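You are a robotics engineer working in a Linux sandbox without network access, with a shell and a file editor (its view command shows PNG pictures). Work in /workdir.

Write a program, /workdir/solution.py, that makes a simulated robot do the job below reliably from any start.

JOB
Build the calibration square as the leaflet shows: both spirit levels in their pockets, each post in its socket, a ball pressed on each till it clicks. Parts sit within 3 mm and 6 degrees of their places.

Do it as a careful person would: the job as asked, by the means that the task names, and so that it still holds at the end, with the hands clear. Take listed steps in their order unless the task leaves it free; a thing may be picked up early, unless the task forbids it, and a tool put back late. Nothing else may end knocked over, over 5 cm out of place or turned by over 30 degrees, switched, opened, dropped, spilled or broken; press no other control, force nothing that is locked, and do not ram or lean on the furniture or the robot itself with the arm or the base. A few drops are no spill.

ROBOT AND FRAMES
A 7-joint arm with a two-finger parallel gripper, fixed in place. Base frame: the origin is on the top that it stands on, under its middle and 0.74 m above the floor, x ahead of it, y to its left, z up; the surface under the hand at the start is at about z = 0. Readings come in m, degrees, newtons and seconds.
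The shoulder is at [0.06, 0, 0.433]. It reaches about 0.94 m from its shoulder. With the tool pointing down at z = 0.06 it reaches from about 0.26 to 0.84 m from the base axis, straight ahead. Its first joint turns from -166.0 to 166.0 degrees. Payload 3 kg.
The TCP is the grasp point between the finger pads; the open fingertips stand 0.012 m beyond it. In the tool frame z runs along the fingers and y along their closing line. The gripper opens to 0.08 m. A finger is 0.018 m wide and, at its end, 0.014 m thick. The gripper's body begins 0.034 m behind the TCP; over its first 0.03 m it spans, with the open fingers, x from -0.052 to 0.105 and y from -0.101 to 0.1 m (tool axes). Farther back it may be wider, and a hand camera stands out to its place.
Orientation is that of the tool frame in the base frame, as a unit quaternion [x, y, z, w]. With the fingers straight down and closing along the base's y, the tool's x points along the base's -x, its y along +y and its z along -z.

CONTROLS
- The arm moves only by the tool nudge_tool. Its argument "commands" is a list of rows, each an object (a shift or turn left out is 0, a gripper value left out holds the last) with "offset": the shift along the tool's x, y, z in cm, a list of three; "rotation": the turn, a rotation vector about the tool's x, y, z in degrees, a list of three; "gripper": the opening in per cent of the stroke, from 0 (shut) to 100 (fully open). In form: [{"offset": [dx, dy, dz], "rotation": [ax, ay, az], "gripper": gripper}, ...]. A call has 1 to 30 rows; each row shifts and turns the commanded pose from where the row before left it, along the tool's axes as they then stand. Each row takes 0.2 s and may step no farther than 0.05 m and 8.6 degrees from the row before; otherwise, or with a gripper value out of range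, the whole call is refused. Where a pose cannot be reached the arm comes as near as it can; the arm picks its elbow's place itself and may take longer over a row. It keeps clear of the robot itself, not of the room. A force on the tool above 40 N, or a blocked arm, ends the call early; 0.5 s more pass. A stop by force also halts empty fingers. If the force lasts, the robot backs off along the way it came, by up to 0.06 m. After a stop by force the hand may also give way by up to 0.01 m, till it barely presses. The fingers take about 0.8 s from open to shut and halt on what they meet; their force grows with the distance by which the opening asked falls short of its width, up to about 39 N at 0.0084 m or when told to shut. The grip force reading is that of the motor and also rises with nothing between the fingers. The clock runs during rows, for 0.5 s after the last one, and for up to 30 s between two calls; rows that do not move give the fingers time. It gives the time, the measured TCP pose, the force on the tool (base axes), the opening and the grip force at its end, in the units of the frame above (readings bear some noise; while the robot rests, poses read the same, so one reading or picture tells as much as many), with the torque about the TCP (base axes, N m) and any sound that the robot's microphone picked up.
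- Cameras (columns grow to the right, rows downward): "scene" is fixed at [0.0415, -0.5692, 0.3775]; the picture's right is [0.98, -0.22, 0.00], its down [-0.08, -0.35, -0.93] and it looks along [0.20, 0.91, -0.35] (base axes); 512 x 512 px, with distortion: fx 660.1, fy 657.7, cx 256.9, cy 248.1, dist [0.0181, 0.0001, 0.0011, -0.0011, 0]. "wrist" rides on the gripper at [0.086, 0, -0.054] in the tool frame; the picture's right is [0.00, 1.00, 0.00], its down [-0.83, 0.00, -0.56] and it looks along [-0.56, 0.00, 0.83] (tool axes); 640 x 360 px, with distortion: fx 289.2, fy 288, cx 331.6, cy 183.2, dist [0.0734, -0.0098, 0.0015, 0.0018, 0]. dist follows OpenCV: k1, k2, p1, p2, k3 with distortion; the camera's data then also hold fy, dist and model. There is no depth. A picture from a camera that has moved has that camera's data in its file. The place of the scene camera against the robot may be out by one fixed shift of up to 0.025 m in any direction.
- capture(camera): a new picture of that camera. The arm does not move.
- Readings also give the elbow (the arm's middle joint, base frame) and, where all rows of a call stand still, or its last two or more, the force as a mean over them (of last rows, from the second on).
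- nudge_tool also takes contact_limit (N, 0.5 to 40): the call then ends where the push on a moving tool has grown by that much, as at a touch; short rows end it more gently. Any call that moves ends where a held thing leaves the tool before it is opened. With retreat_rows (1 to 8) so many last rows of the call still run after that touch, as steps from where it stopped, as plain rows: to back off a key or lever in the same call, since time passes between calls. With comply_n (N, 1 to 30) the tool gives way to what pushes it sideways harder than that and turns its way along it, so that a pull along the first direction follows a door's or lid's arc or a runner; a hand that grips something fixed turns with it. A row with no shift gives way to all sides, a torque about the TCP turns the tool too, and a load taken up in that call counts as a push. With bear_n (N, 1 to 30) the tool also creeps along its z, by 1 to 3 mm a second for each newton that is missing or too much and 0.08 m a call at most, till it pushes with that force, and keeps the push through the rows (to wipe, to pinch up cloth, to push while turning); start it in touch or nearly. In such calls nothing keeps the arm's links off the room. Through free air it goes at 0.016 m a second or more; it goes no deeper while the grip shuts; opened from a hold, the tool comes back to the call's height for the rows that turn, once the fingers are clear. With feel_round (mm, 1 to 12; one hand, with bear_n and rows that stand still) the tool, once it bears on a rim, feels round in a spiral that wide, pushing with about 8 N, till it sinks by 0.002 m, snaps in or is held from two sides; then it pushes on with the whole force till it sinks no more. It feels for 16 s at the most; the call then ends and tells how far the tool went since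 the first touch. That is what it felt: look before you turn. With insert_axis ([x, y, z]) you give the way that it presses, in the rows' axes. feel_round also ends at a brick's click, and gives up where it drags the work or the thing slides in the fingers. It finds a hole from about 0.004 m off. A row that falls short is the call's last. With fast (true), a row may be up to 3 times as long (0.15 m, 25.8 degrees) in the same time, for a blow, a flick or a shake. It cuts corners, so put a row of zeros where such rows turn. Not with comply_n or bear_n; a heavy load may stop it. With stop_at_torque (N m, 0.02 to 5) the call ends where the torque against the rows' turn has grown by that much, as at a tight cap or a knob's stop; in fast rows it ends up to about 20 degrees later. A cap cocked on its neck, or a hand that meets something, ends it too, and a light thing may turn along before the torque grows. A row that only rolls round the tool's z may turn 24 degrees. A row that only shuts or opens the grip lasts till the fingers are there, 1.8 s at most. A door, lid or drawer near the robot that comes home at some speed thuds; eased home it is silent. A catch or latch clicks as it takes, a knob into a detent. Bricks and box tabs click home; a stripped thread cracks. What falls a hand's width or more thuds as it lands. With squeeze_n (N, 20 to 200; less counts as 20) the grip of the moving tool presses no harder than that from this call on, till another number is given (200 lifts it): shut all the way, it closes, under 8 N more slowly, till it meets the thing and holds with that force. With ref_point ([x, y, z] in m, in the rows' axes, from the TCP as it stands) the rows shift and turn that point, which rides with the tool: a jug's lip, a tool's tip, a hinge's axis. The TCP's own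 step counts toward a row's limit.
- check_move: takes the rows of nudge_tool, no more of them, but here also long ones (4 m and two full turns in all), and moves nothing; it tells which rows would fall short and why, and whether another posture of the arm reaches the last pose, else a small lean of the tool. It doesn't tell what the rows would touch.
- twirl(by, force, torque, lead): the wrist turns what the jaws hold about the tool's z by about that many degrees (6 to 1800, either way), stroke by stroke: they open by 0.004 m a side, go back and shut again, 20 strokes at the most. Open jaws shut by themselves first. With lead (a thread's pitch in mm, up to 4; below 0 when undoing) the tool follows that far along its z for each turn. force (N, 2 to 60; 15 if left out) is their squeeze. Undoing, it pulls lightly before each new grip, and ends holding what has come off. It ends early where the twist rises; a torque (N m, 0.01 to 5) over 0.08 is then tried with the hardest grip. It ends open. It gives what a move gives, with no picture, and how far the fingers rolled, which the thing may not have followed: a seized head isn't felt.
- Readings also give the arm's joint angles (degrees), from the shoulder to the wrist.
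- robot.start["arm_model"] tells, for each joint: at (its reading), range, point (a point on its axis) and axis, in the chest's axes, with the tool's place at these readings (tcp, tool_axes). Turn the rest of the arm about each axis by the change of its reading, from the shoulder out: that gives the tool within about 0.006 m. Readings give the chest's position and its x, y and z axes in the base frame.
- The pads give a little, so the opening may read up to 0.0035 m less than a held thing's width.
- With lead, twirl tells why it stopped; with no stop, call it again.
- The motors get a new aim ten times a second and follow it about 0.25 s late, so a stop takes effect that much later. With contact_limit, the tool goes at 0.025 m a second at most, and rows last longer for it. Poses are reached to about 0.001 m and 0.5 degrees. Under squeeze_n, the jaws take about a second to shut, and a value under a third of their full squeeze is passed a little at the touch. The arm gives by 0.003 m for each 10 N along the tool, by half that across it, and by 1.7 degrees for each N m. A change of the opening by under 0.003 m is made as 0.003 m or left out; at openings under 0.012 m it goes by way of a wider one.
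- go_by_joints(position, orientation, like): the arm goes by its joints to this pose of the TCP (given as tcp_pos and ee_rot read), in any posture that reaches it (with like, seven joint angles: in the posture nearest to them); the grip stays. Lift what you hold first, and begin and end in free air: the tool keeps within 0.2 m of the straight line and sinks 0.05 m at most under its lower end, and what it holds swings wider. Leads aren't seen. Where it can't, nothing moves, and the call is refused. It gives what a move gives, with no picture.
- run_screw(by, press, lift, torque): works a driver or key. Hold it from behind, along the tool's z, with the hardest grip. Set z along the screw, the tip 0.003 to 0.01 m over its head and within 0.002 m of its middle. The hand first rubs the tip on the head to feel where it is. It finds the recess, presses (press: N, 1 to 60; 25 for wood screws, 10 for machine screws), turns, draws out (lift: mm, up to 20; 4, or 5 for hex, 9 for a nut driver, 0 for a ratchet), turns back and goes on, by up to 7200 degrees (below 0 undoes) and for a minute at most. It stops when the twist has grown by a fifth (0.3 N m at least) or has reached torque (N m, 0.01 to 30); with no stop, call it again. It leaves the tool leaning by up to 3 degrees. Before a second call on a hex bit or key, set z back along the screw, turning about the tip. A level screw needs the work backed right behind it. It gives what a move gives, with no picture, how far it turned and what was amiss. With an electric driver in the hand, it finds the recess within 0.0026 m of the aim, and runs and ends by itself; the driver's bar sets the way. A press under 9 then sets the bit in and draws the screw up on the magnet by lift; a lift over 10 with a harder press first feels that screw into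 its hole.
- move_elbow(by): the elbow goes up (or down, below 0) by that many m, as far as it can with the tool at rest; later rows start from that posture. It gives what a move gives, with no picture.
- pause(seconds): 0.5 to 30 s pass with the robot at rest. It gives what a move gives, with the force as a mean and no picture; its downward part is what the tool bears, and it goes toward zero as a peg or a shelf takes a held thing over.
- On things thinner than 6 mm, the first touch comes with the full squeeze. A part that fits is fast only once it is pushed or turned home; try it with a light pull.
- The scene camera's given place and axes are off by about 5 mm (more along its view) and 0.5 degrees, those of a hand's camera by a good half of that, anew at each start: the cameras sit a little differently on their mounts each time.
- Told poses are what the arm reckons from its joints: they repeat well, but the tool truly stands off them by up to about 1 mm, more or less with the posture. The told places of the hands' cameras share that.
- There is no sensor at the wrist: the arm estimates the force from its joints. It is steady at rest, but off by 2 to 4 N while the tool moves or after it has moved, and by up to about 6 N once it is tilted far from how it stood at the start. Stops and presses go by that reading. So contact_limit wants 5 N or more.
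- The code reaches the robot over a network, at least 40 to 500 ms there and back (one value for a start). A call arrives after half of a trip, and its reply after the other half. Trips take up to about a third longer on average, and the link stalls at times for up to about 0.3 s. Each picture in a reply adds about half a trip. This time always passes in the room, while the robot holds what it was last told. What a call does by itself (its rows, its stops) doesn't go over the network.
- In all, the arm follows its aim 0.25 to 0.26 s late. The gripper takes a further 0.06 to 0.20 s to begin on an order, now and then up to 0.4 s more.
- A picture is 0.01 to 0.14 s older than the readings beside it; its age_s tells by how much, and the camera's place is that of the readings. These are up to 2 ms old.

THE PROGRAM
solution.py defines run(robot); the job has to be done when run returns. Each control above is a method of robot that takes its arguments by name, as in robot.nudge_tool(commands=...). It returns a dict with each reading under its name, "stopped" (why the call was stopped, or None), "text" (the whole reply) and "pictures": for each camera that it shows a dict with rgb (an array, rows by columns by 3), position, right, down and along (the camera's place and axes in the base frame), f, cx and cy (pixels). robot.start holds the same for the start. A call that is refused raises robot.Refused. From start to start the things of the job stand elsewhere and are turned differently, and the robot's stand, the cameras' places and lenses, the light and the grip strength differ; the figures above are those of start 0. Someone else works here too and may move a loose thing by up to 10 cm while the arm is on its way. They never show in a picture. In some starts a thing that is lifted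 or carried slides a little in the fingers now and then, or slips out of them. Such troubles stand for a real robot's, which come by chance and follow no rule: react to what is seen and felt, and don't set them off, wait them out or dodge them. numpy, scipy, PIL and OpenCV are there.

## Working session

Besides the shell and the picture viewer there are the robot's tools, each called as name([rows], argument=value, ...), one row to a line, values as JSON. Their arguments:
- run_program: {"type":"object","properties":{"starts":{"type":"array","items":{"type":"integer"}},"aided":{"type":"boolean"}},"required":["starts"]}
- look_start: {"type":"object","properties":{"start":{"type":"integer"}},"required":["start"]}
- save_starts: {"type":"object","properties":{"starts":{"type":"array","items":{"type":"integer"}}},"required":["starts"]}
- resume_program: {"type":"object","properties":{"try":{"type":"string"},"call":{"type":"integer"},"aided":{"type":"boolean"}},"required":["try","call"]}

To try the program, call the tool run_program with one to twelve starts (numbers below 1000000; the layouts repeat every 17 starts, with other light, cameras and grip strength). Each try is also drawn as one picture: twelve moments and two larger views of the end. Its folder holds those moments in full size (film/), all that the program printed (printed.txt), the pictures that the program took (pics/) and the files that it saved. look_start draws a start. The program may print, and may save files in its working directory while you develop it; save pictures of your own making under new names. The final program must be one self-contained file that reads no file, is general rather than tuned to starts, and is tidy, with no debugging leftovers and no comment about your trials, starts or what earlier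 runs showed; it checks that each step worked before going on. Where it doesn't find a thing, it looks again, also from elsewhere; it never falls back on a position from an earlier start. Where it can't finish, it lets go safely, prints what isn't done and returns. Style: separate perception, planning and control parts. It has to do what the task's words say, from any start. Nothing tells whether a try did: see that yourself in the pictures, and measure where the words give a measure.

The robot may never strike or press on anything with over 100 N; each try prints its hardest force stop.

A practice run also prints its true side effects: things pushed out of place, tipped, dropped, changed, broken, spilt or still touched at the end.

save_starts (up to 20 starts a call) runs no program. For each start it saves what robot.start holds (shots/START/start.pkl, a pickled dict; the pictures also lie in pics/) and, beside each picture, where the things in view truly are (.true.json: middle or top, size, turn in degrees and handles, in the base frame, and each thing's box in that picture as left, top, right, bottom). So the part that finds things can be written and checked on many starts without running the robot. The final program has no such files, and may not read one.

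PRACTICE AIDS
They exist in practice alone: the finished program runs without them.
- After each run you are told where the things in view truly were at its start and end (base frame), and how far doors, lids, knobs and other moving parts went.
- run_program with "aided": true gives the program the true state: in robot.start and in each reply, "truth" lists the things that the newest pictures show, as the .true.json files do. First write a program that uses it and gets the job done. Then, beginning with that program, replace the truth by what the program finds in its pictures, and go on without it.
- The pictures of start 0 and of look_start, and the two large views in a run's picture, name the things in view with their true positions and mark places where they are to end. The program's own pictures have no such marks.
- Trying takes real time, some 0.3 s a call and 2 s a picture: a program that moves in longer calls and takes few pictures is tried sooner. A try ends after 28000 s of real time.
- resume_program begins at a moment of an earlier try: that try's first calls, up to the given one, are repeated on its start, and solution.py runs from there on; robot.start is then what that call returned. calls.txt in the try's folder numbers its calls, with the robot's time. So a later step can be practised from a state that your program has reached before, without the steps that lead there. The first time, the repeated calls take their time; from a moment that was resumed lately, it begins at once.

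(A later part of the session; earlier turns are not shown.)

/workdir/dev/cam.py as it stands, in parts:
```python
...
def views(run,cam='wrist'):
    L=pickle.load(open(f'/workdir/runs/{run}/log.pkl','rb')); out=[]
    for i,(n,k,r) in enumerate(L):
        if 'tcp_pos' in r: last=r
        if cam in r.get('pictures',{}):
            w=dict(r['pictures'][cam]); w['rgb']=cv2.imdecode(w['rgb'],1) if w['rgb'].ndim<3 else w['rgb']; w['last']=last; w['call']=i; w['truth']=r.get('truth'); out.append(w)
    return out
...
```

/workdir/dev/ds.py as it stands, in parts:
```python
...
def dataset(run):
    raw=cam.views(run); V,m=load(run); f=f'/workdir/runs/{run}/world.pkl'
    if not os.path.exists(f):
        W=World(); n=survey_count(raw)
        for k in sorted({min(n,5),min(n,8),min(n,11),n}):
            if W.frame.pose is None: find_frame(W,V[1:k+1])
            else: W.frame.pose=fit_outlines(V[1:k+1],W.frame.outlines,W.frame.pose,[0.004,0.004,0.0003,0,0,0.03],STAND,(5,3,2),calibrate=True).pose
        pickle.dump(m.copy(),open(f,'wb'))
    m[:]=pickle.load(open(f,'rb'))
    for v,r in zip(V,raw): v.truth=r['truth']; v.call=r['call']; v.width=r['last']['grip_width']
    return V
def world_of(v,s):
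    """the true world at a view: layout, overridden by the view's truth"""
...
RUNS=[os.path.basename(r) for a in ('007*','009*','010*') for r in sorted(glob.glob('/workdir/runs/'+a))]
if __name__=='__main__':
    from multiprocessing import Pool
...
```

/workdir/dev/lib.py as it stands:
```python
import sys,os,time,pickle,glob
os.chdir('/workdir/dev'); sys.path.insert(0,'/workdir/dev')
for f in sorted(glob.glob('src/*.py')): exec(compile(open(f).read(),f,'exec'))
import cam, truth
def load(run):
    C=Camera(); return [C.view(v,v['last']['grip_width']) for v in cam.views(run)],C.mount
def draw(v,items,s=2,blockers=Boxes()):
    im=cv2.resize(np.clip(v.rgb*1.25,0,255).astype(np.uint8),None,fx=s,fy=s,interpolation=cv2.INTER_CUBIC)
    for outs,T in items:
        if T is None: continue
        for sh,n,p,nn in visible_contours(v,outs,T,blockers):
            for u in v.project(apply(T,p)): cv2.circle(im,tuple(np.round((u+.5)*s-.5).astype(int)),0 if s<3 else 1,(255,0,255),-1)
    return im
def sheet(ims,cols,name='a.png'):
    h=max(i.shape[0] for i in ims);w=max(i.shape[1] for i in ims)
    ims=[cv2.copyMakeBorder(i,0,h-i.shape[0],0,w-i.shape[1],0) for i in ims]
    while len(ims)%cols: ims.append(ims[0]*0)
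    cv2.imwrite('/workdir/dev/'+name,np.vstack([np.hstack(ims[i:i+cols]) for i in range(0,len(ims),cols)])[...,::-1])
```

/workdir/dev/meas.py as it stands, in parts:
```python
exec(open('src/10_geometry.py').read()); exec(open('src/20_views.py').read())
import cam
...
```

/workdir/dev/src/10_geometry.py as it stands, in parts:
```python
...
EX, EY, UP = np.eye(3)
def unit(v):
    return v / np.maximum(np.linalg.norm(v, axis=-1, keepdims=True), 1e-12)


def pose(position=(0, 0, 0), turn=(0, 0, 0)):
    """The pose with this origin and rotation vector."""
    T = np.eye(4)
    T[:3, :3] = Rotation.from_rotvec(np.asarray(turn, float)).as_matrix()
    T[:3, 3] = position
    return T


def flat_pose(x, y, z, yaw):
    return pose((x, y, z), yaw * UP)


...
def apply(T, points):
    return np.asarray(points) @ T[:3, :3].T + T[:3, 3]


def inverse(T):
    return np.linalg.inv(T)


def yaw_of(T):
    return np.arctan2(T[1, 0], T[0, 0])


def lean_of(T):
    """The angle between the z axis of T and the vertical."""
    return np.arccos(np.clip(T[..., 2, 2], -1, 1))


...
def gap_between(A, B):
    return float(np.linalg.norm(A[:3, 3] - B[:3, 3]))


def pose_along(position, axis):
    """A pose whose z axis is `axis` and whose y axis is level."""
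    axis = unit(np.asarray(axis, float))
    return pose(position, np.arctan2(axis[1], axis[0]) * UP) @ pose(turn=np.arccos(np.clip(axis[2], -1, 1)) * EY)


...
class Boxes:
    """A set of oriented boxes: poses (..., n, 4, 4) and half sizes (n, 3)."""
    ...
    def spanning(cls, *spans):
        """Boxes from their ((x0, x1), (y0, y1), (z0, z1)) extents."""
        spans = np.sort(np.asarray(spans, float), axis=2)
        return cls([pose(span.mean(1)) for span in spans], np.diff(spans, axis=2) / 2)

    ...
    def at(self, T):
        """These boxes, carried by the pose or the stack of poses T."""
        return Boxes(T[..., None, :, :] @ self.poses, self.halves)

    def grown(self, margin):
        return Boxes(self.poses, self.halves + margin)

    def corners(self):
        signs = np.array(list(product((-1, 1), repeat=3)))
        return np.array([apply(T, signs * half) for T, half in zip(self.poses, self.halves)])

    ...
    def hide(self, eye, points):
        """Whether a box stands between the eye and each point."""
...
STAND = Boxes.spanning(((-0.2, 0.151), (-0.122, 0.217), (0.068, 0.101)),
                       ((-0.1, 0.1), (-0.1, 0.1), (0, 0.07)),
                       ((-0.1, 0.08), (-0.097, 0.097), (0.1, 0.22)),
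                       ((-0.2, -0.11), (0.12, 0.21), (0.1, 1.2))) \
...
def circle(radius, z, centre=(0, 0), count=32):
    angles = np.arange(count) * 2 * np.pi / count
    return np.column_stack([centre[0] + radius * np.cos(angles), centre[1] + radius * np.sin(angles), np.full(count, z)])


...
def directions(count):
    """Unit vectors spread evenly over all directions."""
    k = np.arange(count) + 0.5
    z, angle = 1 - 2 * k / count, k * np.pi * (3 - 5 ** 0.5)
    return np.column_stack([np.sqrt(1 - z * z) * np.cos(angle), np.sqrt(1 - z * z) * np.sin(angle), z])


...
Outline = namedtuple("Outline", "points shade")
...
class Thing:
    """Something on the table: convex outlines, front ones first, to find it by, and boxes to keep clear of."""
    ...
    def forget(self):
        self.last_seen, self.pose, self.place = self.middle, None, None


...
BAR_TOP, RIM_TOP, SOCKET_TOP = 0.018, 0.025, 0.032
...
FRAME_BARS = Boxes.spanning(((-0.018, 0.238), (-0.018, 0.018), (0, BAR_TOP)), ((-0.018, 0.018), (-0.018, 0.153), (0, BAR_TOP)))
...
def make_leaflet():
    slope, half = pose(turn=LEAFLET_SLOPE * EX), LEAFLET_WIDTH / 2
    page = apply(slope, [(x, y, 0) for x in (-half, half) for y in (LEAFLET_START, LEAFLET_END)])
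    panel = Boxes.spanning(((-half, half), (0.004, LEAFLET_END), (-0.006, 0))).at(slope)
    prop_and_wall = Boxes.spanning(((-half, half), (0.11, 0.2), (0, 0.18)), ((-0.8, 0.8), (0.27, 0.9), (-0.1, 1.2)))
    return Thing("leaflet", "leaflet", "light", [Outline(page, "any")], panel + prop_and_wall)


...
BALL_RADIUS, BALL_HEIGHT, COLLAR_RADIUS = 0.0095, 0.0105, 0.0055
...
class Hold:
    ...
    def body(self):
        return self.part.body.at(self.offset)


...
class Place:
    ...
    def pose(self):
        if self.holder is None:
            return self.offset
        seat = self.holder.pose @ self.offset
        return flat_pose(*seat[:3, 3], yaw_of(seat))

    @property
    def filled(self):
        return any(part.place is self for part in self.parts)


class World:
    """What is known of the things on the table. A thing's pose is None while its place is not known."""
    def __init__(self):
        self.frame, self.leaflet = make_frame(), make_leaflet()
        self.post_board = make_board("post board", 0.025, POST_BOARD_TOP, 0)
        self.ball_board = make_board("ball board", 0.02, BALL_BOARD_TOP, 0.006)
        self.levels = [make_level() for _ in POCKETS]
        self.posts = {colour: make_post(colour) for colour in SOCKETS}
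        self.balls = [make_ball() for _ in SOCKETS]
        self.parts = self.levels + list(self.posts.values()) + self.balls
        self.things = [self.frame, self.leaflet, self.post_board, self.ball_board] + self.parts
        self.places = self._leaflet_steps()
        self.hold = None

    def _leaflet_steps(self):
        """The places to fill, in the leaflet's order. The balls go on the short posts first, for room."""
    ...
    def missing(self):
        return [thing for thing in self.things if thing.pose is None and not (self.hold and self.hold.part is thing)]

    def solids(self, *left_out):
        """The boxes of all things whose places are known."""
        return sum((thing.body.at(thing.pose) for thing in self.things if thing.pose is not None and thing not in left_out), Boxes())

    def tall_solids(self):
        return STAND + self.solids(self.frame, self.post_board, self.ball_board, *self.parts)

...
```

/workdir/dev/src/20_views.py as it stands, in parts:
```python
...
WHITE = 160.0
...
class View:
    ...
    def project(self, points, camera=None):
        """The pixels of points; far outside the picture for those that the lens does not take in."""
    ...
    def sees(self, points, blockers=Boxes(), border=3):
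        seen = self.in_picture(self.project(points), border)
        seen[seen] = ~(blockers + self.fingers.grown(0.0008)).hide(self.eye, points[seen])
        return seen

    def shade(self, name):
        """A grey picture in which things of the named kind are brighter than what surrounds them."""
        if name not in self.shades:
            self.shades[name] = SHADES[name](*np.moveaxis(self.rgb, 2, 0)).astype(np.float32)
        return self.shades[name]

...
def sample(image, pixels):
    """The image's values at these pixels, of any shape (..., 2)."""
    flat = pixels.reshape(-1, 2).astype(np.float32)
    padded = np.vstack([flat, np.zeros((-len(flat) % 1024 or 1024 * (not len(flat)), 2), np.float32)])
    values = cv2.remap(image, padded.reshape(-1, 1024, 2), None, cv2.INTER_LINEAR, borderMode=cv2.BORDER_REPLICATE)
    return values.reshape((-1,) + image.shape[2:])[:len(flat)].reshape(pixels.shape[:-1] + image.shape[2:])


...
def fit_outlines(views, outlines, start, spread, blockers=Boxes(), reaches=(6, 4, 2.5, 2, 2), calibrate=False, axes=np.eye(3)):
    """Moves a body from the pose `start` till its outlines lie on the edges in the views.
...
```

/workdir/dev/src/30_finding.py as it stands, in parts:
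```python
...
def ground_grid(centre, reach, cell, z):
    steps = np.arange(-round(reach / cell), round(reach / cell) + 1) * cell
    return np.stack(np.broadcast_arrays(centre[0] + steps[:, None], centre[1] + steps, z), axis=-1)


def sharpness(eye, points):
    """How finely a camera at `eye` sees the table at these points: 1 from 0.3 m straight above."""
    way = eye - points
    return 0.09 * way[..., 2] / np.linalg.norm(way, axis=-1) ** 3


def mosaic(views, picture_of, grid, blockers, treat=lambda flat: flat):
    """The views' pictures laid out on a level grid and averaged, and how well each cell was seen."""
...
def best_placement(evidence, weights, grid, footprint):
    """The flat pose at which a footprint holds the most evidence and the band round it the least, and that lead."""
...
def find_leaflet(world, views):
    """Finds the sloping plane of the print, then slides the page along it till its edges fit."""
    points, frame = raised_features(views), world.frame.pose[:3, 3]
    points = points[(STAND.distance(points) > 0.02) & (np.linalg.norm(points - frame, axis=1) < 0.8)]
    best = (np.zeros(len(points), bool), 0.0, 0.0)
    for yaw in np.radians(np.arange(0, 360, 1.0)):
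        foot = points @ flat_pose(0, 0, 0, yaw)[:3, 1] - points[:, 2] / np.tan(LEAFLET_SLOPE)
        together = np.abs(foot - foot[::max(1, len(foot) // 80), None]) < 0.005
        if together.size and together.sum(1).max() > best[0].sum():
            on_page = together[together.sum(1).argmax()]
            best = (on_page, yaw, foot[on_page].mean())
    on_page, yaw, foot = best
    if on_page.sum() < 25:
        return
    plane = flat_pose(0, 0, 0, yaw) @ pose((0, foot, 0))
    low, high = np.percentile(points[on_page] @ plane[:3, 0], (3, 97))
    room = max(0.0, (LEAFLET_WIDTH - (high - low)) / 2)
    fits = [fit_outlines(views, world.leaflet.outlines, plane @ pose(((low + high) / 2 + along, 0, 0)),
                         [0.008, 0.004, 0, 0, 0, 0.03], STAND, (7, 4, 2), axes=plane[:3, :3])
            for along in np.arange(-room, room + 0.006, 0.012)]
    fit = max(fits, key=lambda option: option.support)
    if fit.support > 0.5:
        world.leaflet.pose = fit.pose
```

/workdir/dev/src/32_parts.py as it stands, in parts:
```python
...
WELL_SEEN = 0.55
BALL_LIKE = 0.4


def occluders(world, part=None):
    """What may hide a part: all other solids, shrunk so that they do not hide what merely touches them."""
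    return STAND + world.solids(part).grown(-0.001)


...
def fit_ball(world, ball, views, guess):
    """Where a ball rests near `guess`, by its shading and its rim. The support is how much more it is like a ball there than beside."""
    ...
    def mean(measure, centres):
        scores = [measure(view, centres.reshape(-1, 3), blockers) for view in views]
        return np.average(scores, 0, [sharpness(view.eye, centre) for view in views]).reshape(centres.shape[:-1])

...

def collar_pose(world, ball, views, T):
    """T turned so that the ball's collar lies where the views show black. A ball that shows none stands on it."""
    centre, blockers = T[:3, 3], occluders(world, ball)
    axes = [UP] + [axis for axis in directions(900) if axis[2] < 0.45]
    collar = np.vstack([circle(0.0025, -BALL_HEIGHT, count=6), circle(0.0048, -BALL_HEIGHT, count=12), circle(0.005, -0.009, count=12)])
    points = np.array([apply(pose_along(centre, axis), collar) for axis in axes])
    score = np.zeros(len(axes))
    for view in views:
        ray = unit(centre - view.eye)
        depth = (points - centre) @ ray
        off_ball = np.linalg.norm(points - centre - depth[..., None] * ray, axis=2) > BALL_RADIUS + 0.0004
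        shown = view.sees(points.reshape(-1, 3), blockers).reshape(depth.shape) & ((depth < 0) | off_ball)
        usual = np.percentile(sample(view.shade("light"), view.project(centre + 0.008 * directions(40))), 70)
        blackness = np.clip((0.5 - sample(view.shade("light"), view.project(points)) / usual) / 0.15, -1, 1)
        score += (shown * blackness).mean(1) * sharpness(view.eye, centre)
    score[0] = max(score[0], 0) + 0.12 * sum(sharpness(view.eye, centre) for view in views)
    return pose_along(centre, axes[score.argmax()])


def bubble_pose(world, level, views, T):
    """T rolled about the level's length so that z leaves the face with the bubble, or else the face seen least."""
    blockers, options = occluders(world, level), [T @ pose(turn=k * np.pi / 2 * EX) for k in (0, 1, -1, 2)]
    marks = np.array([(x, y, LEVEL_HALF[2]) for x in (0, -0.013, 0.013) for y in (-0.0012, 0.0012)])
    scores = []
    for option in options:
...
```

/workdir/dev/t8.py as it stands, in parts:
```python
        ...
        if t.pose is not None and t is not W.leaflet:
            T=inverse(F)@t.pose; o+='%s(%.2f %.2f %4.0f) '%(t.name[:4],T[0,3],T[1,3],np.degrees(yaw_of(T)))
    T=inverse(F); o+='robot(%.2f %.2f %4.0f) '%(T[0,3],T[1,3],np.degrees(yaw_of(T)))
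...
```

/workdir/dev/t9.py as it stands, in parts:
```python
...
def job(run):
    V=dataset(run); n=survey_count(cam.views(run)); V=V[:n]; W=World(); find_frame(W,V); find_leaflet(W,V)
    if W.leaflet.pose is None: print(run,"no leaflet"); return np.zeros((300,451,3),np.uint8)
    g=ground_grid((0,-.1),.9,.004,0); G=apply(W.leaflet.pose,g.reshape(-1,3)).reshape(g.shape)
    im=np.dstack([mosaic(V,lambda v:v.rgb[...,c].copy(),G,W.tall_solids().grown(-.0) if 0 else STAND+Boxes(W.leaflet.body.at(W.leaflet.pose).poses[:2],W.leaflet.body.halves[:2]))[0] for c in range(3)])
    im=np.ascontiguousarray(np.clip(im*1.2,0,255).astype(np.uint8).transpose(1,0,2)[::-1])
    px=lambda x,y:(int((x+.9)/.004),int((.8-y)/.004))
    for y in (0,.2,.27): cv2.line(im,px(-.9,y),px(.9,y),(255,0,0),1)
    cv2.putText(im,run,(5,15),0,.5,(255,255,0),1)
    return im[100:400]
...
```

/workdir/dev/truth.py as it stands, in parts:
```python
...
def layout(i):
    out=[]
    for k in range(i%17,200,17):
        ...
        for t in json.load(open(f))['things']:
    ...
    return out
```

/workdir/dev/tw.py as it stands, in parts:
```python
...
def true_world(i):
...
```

View /workdir/start0/pics/000_scene.png

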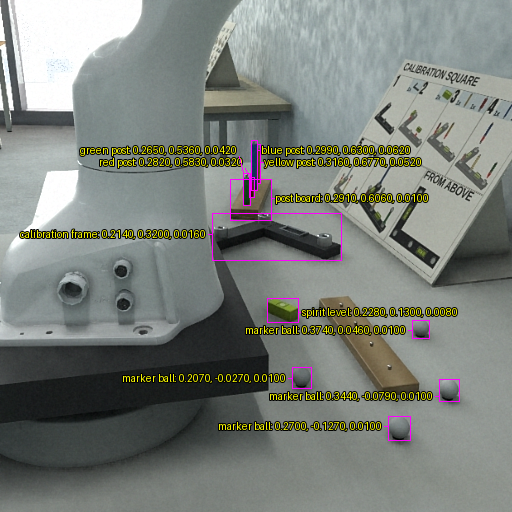

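View /workdir/dev/a.png

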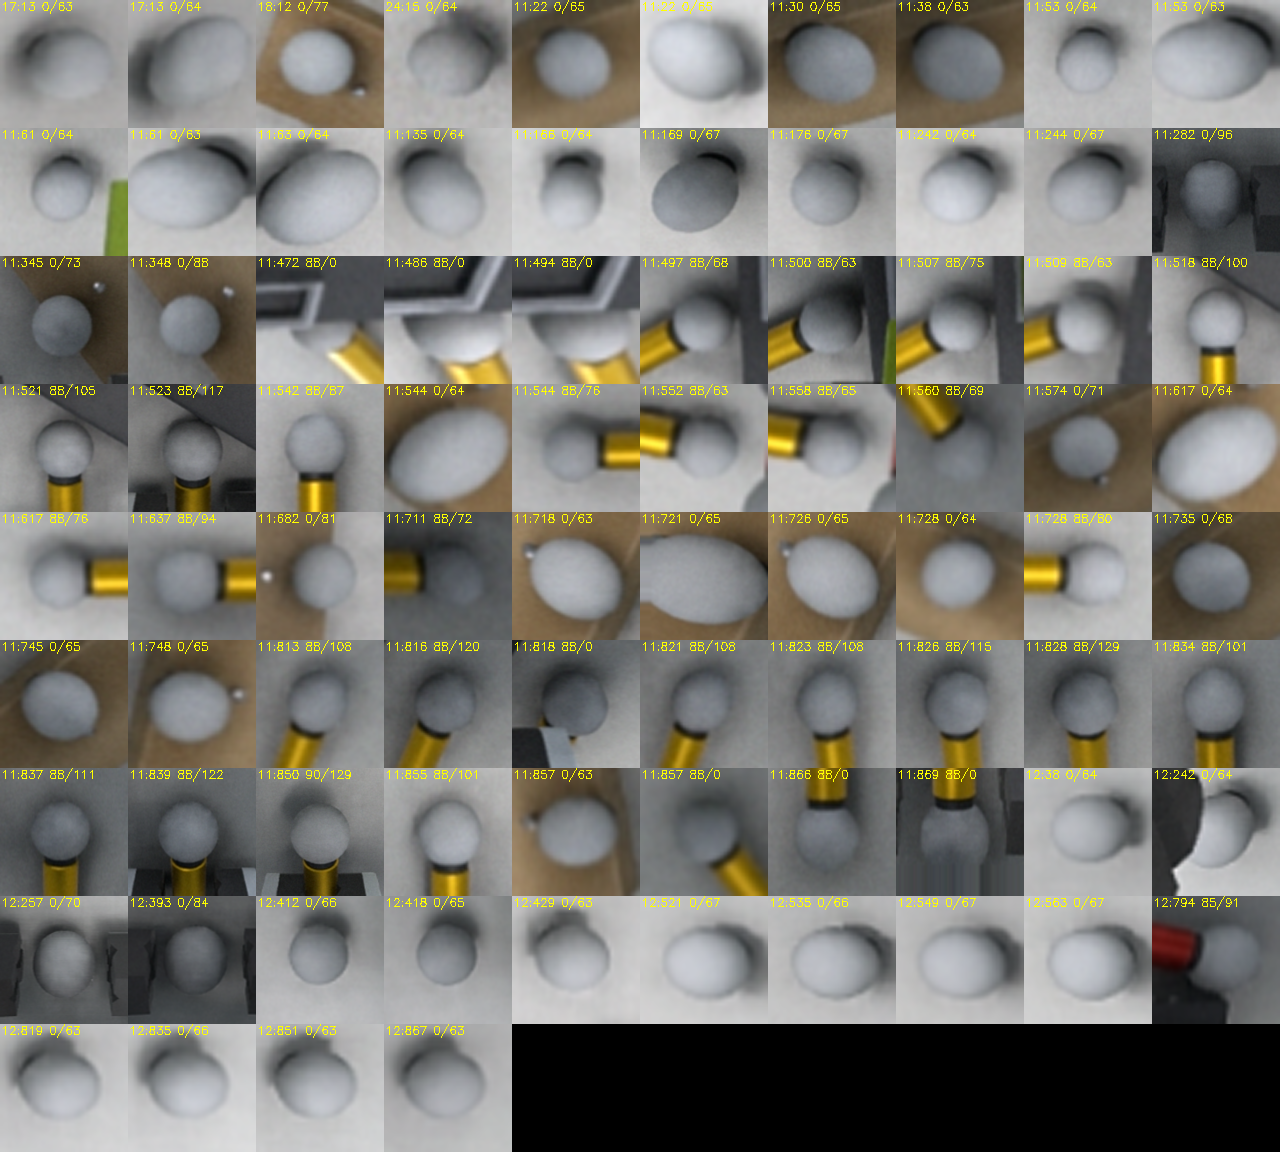

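```bash
cd /workdir/dev; cat > e1.py <<'EOF'
# collar brightness relative to ball, for truly tilted balls
from ds import *
ims=[]
for run in ('007_start5','009_start22'):
    s=int(run.split('start')[1]); V=dataset(run)
    t=[t for t in truth.layout(s) if 'marker' in t['name'] and t['tilt']>30][0]; c=np.array(t['centre']); print(t)
    W=World()
    for v in sorted(V,key=lambda v:np.linalg.norm(v.eye-c)):
        d=np.linalg.norm(v.eye-c)
        if d>.55 or not v.sees(c[None],STAND,10)[0]: continue
        u=v.project(c); r=int(2.2*290*BALL_RADIUS/d)+1
        p=cv2.getRectSubPix(v.rgb,(2*r,2*r),tuple(map(float,u)))
        im=cv2.resize(np.clip(p*1.25,0,255).astype(np.uint8),(128,128),interpolation=cv2.INTER_CUBIC)
        usual=np.percentile(sample(v.shade("light"), v.project(c + 0.008 * directions(40))), 70)
        cv2.putText(im,'%.2f %.2f'%(d,p.mean(2).min()/usual),(1,10),0,.38,(255,255,0),1); ims.append(im)
sheet(ims,10)
from tw import true_world
for i in range(17):
    W=true_world(i)
    if W.leaflet.pose is None: print(i,'no leaflet'); continue
    P=apply(inverse(W.leaflet.pose),np.array([t.middle for t in W.parts if t.pose is not None]+list(W.frame.body.at(W.frame.pose).corners().reshape(-1,3))))
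    m=P[:,1]+np.tan(np.radians(13))*np.abs(P[:,0]); k=m.argmax()
    print(i,'leaflet',W.leaflet.pose[:2,3].round(2),round(np.degrees(yaw_of(W.leaflet.pose))),'worst',P[k,:2].round(3),'V gap %.3f'%(0.24-m[k]),'robot',apply(inverse(W.leaflet.pose),np.zeros(3))[:2].round(2), 'x',P[:,0].min().round(2),P[:,0].max().round(2),'y',P[:,1].min().round(2))
EOF
OMP_NUM_THREADS=1 python e1.py
```

```text
{'name': 'marker ball', 'centre': [0.363, -0.375, 0.009], 'size': [0.019, 0.019, 0.02], 'yaw': -140.0, 'tilt': 117, 'foot_top_z': [-0.005, 0.024], 'box': [170, 255, 181, 265]}
{'name': 'marker ball', 'centre': [0.363, -0.375, 0.009], 'size': [0.019, 0.019, 0.02], 'yaw': -140.0, 'tilt': 117, 'foot_top_z': [-0.005, 0.024], 'box': [170, 255, 181, 265]}
0 no leaflet
1 leaflet [0.42 0.44] 3 worst [ 0.196 -0.071] V gap 0.266 robot [-0.44 -0.41] x -0.21 0.37 y -0.44
2 leaflet [0.49 0.43] -4 worst [-0.442  0.012] V gap 0.125 robot [-0.46 -0.46] x -0.44 0.28 y -0.37
3 leaflet [ 0.43 -0.29] -88 worst [-0.352 -0.082] V gap 0.241 robot [-0.31 -0.42] x -0.35 0.42 y -0.48
4 leaflet [0.61 0.04] 168 worst [ 0.529 -0.119] V gap 0.237 robot [0.59 0.17] x -0.22 0.62 y -0.35
5 leaflet [ 0.52 -0.39] 179 worst [ 0.389 -0.013] V gap 0.163 robot [ 0.53 -0.38] x -0.34 0.42 y -0.35
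6 no leaflet
7 leaflet [0.65 0.01] -136 worst [ 0.107 -0.062] V gap 0.277 robot [ 0.48 -0.44] x -0.4 0.4 y -0.41
8 leaflet [0.45 0.06] -3 worst [ 0.259 -0.096] V gap 0.276 robot [-0.44 -0.08] x -0.28 0.4 y -0.4
9 no leaflet
10 leaflet [ 0.56 -0.16] -177 worst [ 0.268 -0.105] V gap 0.283 robot [ 0.55 -0.19] x -0.35 0.34 y -0.41
11 leaflet [0.38 0.42] 13 worst [-0.329 -0.066] V gap 0.230 robot [-0.46 -0.33] x -0.33 0.34 y -0.44
12 leaflet [0.33 0.46] -6 worst [ 0.404 -0.029] V gap 0.176 robot [-0.28 -0.49] x -0.22 0.4 y -0.42
13 no leaflet
14 leaflet [0.3  0.43] -3 worst [0.435 0.047] V gap 0.092 robot [-0.28 -0.44] x -0.26 0.45 y -0.28
15 leaflet [ 0.43 -0.27] -100 worst [ 0.528 -0.059] V gap 0.177 robot [-0.19 -0.47] x -0.25 0.54 y -0.35
16 leaflet [0.46 0.4 ] 7 worst [-0.295 -0.044] V gap 0.215 robot [-0.5  -0.34] x -0.3 0.37 y -0.43
```

View /workdir/dev/a.png

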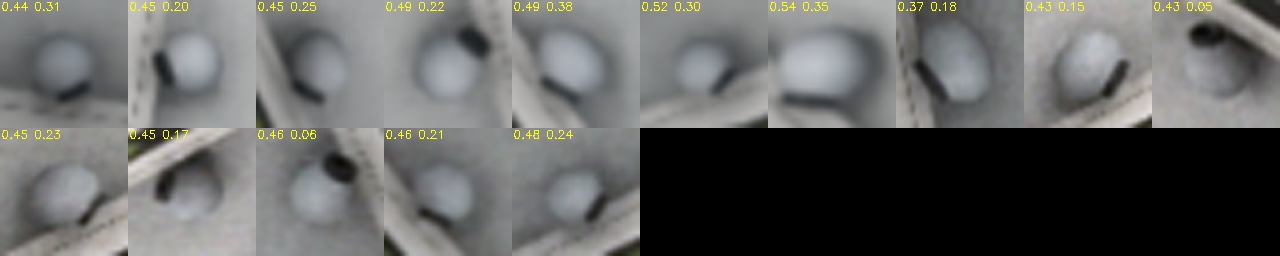

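```bash
cd /workdir/dev; cp -r src /tmp/src_ctx4; cat > /tmp/ed.py <<'EOF'
import re
def sub(f,old,new):
    p='/workdir/dev/src/'+f+'.py'; s=open(p).read()
    assert s.count(old)==1,(f,s.count(old),old[:60])
    open(p,'w').write(s.replace(old,new))
def func(f,name,new,indent=''):
    """replace a def (or class) by name"""
    p='/workdir/dev/src/'+f+'.py'; L=open(p).read().split('\n')
    k=[i for i,l in enumerate(L) if re.match(indent+r'(def|class) '+name+r'\b',l)]; assert len(k)==1,(f,name,k)
    a=k[0]; b=a+1
    while b<len(L) and (not L[b].strip() or len(L[b])-len(L[b].lstrip())>len(indent)): b+=1
    while not L[b-1].strip(): b-=1
    if not new:
        while b<len(L)-1 and not L[b].strip(): b+=1
    L[a:b]=new.strip('\n').split('\n') if new else []
    open(p,'w').write('\n'.join(L))
def meth(f,name,new): func(f,name,new,'    ')
EOF
cp /tmp/ed.py ed.py
python - <<'EOF'
from ed import *
# --- geometry
sub('10_geometry','''    prop_and_wall = Boxes.spanning(((-half, half), (0.11, 0.2), (0, 0.18)), ((-0.8, 0.8), (0.27, 0.9), (-0.1, 1.2)))
    return Thing("leaflet", "leaflet", "light", [Outline(page, "any")], panel + prop_and_wall)
''','''    return Thing("leaflet", "leaflet", "light", [Outline(page, "any")], panel + Boxes.spanning(((-half, half), (0.11, 0.2), (0, 0.18))))


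def wall_behind(leaflet):
    """The room in which the wall may stand: behind the leaflet, somewhat askew to it, and clear of the robot's stand."""
    slab, stand = Boxes.spanning(((-1.2, 1.2), (0, 0.6), (-0.1, 1.2))), STAND.corners().reshape(-1, 3)
    for distance in (0.24, 0.28, 0.32):
        walls = [slab.at(leaflet @ flat_pose(0, distance, 0, yaw)) for yaw in np.radians(np.arange(-14, 15))]
        walls = [wall for wall in walls if wall.distance(stand).min() > 0.03]
        if walls:
            return walls[0] + walls[-1]
    return Boxes()
''')
sub('10_geometry','''        self.hold = None

    def _leaflet''','''        self.wall = Boxes()
        self.hold = None

    def _leaflet''')
sub('10_geometry','''        return [thing for thing in self.things if thing.pose is None and not (self.hold and self.hold.part is thing)]
''','''        held = self.hold and self.hold.part
        return [thing for thing in self.things if thing.pose is None and thing.place is None and thing is not held]

    def settle(self):
        """Puts the seated parts where their holders now carry them."""
        for place in self.places:
            if place.occupant is not None:
                place.occupant.pose = None if place.holder.pose is None else place.holder.pose @ place.offset
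''')
sub('10_geometry','''        """The boxes of all things whose places are known."""
        return sum((thing.body.at(thing.pose) for thing in self.things if thing.pose is not None and thing not in left_out), Boxes())''',
'''        """The boxes of the wall and of all things whose places are known."""
        return sum((thing.body.at(thing.pose) for thing in self.things if thing.pose is not None and thing not in left_out), self.wall)''')
sub('10_geometry','''    def filled(self):
        return any(part.place is self for part in self.parts)''','''    def occupant(self):
        return next((part for part in self.parts if part.place is self), None)

    @property
    def ready(self):
        """Whether its holder has been found, and is seated if it is a part."""
        return self.holder.pose is not None and (self.holder.kind == "frame" or self.holder.place is not None)''')
sub('10_geometry','''        self.last_seen, self.pose, self.place = self.middle, None, None''','''        self.last_seen, self.pose, self.place = self.middle, None, None''')
# --- finding
func('30_finding','find_frame','''
def find_frame(world, views, calibrate):
    """Finds the dark L and, with `calibrate`, from its sockets the camera's true place on its mount."""
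    mount, former_mount = views[0].mount, views[0].mount.copy()
    if calibrate:
        mount[:] = 0
    grid, blockers = ground_grid((0.3, 0), 0.8, 0.004, BAR_TOP), world.tall_solids()
    darkness, weights = mosaic(views, lambda view: np.clip(np.log(0.9 * WHITE / (view.shade("light") + 1)), 0, 1), grid, blockers)
    guess, lead = best_placement(darkness, weights, grid, FRAME_BARS)
    if lead > 0.3:
        bars = [Outline(corners, "dark") for corners in FRAME_BARS.corners()]
        rough = fit_outlines(views, bars, guess, [0.01, 0.01, 0, 0, 0, 0.05], blockers, (8, 6, 4), calibrate)
        fit = fit_outlines(views, world.frame.outlines, rough.pose, [0.005, 0.005, 0.0005, 0, 0, 0.03], blockers, (5, 4, 3, 2, 2), calibrate)
        if fit.support > (0.55 if calibrate else 0.4):
            world.frame.pose = fit.pose
            return
    mount[:] = former_mount
''')
sub('30_finding','''        world.leaflet.pose = fit.pose''','''        world.leaflet.pose, world.wall = fit.pose, wall_behind(fit.pose)''')
# --- parts
func('32_parts','collar_pose','''
def collar_pose(world, ball, views, T):
    """T turned so that the ball's collar covers the most black in the views. Unless that is much, the ball stands on it."""
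    centre, blockers = T[:3, 3], occluders(world, ball)
    collar = np.vstack([circle(0.0025, -BALL_HEIGHT, count=6), circle(0.0043, -BALL_HEIGHT, count=12), circle(0.0052, -0.0092, count=18)])
    facing = np.vstack([np.tile(-UP, (18, 1)), circle(1.0, 0, count=18)])
    poses = np.array([pose_along(centre, axis) for axis in directions(900)])
    points, normals = (vectors @ np.swapaxes(poses[:, :3, :3], 1, 2) for vectors in (collar, facing))
    dark_things, areas = STAND + FRAME_BARS.at(world.frame.pose), []
    for view in views:
        ray = unit(centre - view.eye)
        off_ball = np.linalg.norm(np.cross(points, ray), axis=2) > BALL_RADIUS + 0.0004
        flat = (centre + points).reshape(-1, 3)
        before_dark = (dark_things + view.fingers).grown(0.001).hide(view.eye, flat + 0.05 * ray).reshape(off_ball.shape)
        shown = view.sees(flat, blockers).reshape(off_ball.shape) & np.where(off_ball, ~before_dark, points @ ray < 0)
        usual = np.percentile(sample(view.shade("light"), view.project(centre + 0.008 * directions(40))), 70)
        blackness = np.clip((0.45 - sample(view.rgb, view.project(centre + points)).max(2) / usual) / 0.15, -1, 1)
        areas.append((shown * blackness * np.maximum(-normals @ ray, 0)).sum(1))
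    black = np.average(areas, 0, [sharpness(view.eye, centre) for view in views])
    standing, lying = lean_of(poses) < np.radians(45), lean_of(poses) > np.radians(63)
    if black[lying].max() < max(0.0, black[standing].max()) + COLLAR_EVIDENCE:
        return pose(centre)
    return poses[lying][black[lying].argmax()]
''')
sub('32_parts','''BALL_LIKE = 0.4
''','''BALL_LIKE = 0.4
COLLAR_EVIDENCE = 1.0
''')
EOF
cat > b3.py <<'EOF'
from ds import *
import inspect
src=open('src/32_parts.py').read(); a=src.index('def collar_pose'); b=src.index('    if black[lying].max() <',a)
exec(src[a:b].replace('collar_pose','collar_lead')+'    return black[lying].max()-max(0,black[standing].max()),poses[lying][black[lying].argmax()]\n')
def job(run):
    s=int(run.split('start')[1]); V=dataset(run); out=[]
    from tw import true_world
    for v in V:
        W=world_of(v,s)
        if W.frame.pose is None: continue
        for b in W.balls:
            if b.pose is None or b.pose[2,3]>.024 or (gap_between(b.pose,v.tool)<.02): continue
            c=b.pose[:3,3]; d=np.linalg.norm(v.eye-c); bl=occluders(W,b)
            tilt=getattr(b,'tilt',np.degrees(lean_of(b.pose)))
            if d>(.5 if tilt>100 else .4) or not v.sees(c[None],bl,20)[0]: continue
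            f=fit_ball(W,b,[v],pose(c))
            if f.support<.36: continue
            lead,T=collar_lead(W,b,[v],f.pose)
            u=v.project(c); r=int(2.2*290*BALL_RADIUS/d); im=cv2.resize(cv2.getRectSubPix(np.clip(v.rgb*1.25,0,255).astype(np.uint8),(2*r,2*r),tuple(map(float,u))),(128,128),interpolation=cv2.INTER_CUBIC)
            cv2.putText(im,'%s:%d %d/%d'%(run[9:],v.call,tilt,np.degrees(lean_of(T))),(1,10),0,.38,(255,255,0),1);cv2.putText(im,'%.1f d%.2f'%(lead,d),(1,22),0,.38,(255,255,0),1); out.append((tilt,lead,im,np.degrees(lean_of(T))))
    return out
if __name__=='__main__':
    from multiprocessing import Pool
    R=sum(Pool(2).map(job,sys.argv[1:] or RUNS),[])
    up=sorted([r for r in R if r[0]<30],key=lambda r:-r[1]); ly=sorted([r for r in R if r[0]>30],key=lambda r:r[1])
    print(len(up),np.round([r[1] for r in up[:20]],2)); print(len(ly),[(round(r[0]),round(r[1],1),round(r[3])) for r in ly])
    sheet([r[2] for r in up[:10]+ly[:20]],10)
EOF
OMP_NUM_THREADS=1 python b3.py
```

```text
157 [2.64 1.9  1.75 1.09 0.92 0.63 0.17 0.   0.   0.   0.   0.   0.   0.   0.   0.   0.   0.   0.   0.  ]
49 [(88, np.float64(-2.7), 79), (88, np.float64(-1.8), 64), (88, np.float64(-1.4), 69), (88, np.float64(-1.0), 66), (88, np.float64(-1.0), 68), (88, np.float64(-0.8), 81), (88, np.float64(-0.6), 76), (88, np.float64(-0.3), 63), (88, np.float64(-0.3), 71), (88, np.float64(-0.1), 63), (88, np.float64(-0.0), 63), (117, np.float64(0.0), 64), (117, np.float64(0.0), 64), (88, np.float64(0.0), 63), (88, np.float64(0.0), 63), (88, np.float64(0.0), 63), (88, np.float64(0.0), 63), (88, np.float64(0.0), 63), (88, np.float64(0.1), 72), (117, np.float64(0.3), 124), (88, np.float64(0.9), 84), (88, np.float64(1.3), 84), (88, np.float64(1.5), 81), (88, np.float64(1.5), 117), (117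, np.float64(1.9), 122), (117, np.float64(2.0), 86), (88, np.float64(2.0), 105), (88, np.float64(2.0), 104), (117, np.float64(2.1), 122), (85, np.float64(2.2), 78), (88, np.float64(2.2), 89), (88, np.float64(2.3), 81), (88, np.float64(2.5), 101), (117, np.float64(2.6), 103), (117, np.float64(2.6), 90), (88, np.float64(3.5), 97), (88, np.float64(3.7), 116), (88, np.float64(3.8), 91), (88, np.float64(3.8), 104), (88, np.float64(3.9), 104), (117, np.float64(4.4), 104), (88, np.float64(4.4), 106), (90, np.float64(4.7), 97), (88, np.float64(4.7), 71), (88, np.float64(4.9), 99), (88, np.float64(5.4), 106), (88, np.float64(5.5), 92), (117, np.float64(6.3), 116), (117, np.float64(9.5), 111)]
```

View /workdir/dev/a.png

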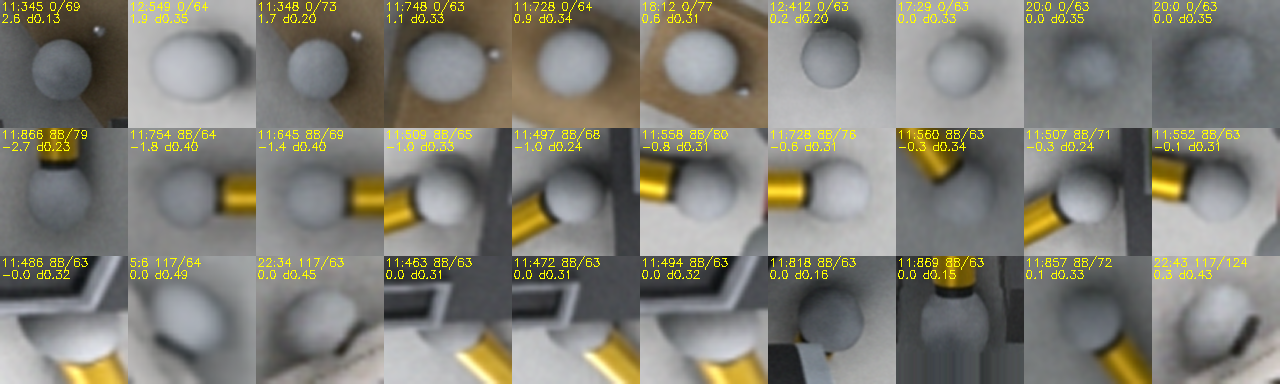

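```bash
cd /workdir/dev; python - <<'EOF'
from ed import *
sub('32_parts','''        blackness = np.clip((0.45 - sample(view.rgb, view.project(centre + points)).max(2) / usual) / 0.15, -1, 1)
''','''        light, brown = (sample(view.shade(shade), view.project(centre + points)) for shade in ("light", "wood"))
        blackness = np.clip((0.45 - (light + 2 * np.maximum(brown, 0)) / usual) / 0.15, -1, 1)
''')
sub('32_parts','COLLAR_EVIDENCE = 1.0','COLLAR_EVIDENCE = 1.3')
EOF
grep -n "wall" src/*.py | head; sed -i 's/print(len(ly),\[(round(r\[0\]),round(r\[1\],1),round(r\[3\])) for r in ly\])/print([(float(round(r[1],1)),round(r[3])) for r in ly if r[0]>100])/' b3.py; OMP_NUM_THREADS=1 python b3.py
```

```text
src/10_geometry.py:272:# The leaflet's origin is where the middle of its page would meet the table; it leans back toward y and the wall.
src/10_geometry.py:283:def wall_behind(leaflet):
src/10_geometry.py:284:    """The room in which the wall may stand: behind the leaflet, somewhat askew to it, and clear of the robot's stand."""
src/10_geometry.py:287:        walls = [slab.at(leaflet @ flat_pose(0, distance, 0, yaw)) for yaw in np.radians(np.arange(-14, 15))]
src/10_geometry.py:288:        walls = [wall for wall in walls if wall.distance(stand).min() > 0.03]
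src/10_geometry.py:289:        if walls:
src/10_geometry.py:290:            return walls[0] + walls[-1]
src/10_geometry.py:372:        self.wall = Boxes()
src/10_geometry.py:396:        """The boxes of the wall and of all things whose places are known."""
src/10_geometry.py:397:        return sum((thing.body.at(thing.pose) for thing in self.things if thing.pose is not None and thing not in left_out), self.wall)
157 [2.22 0.31 0.   0.   0.   0.   0.   0.   0.   0.   0.   0.   0.   0.   0.   0.   0.   0.   0.   0.  ]
[(-0.6, 124), (0.0, 64), (0.0, 64), (1.9, 84), (2.0, 86), (2.1, 90), (2.2, 122), (2.6, 122), (3.2, 108), (6.1, 116), (8.8, 111)]
```

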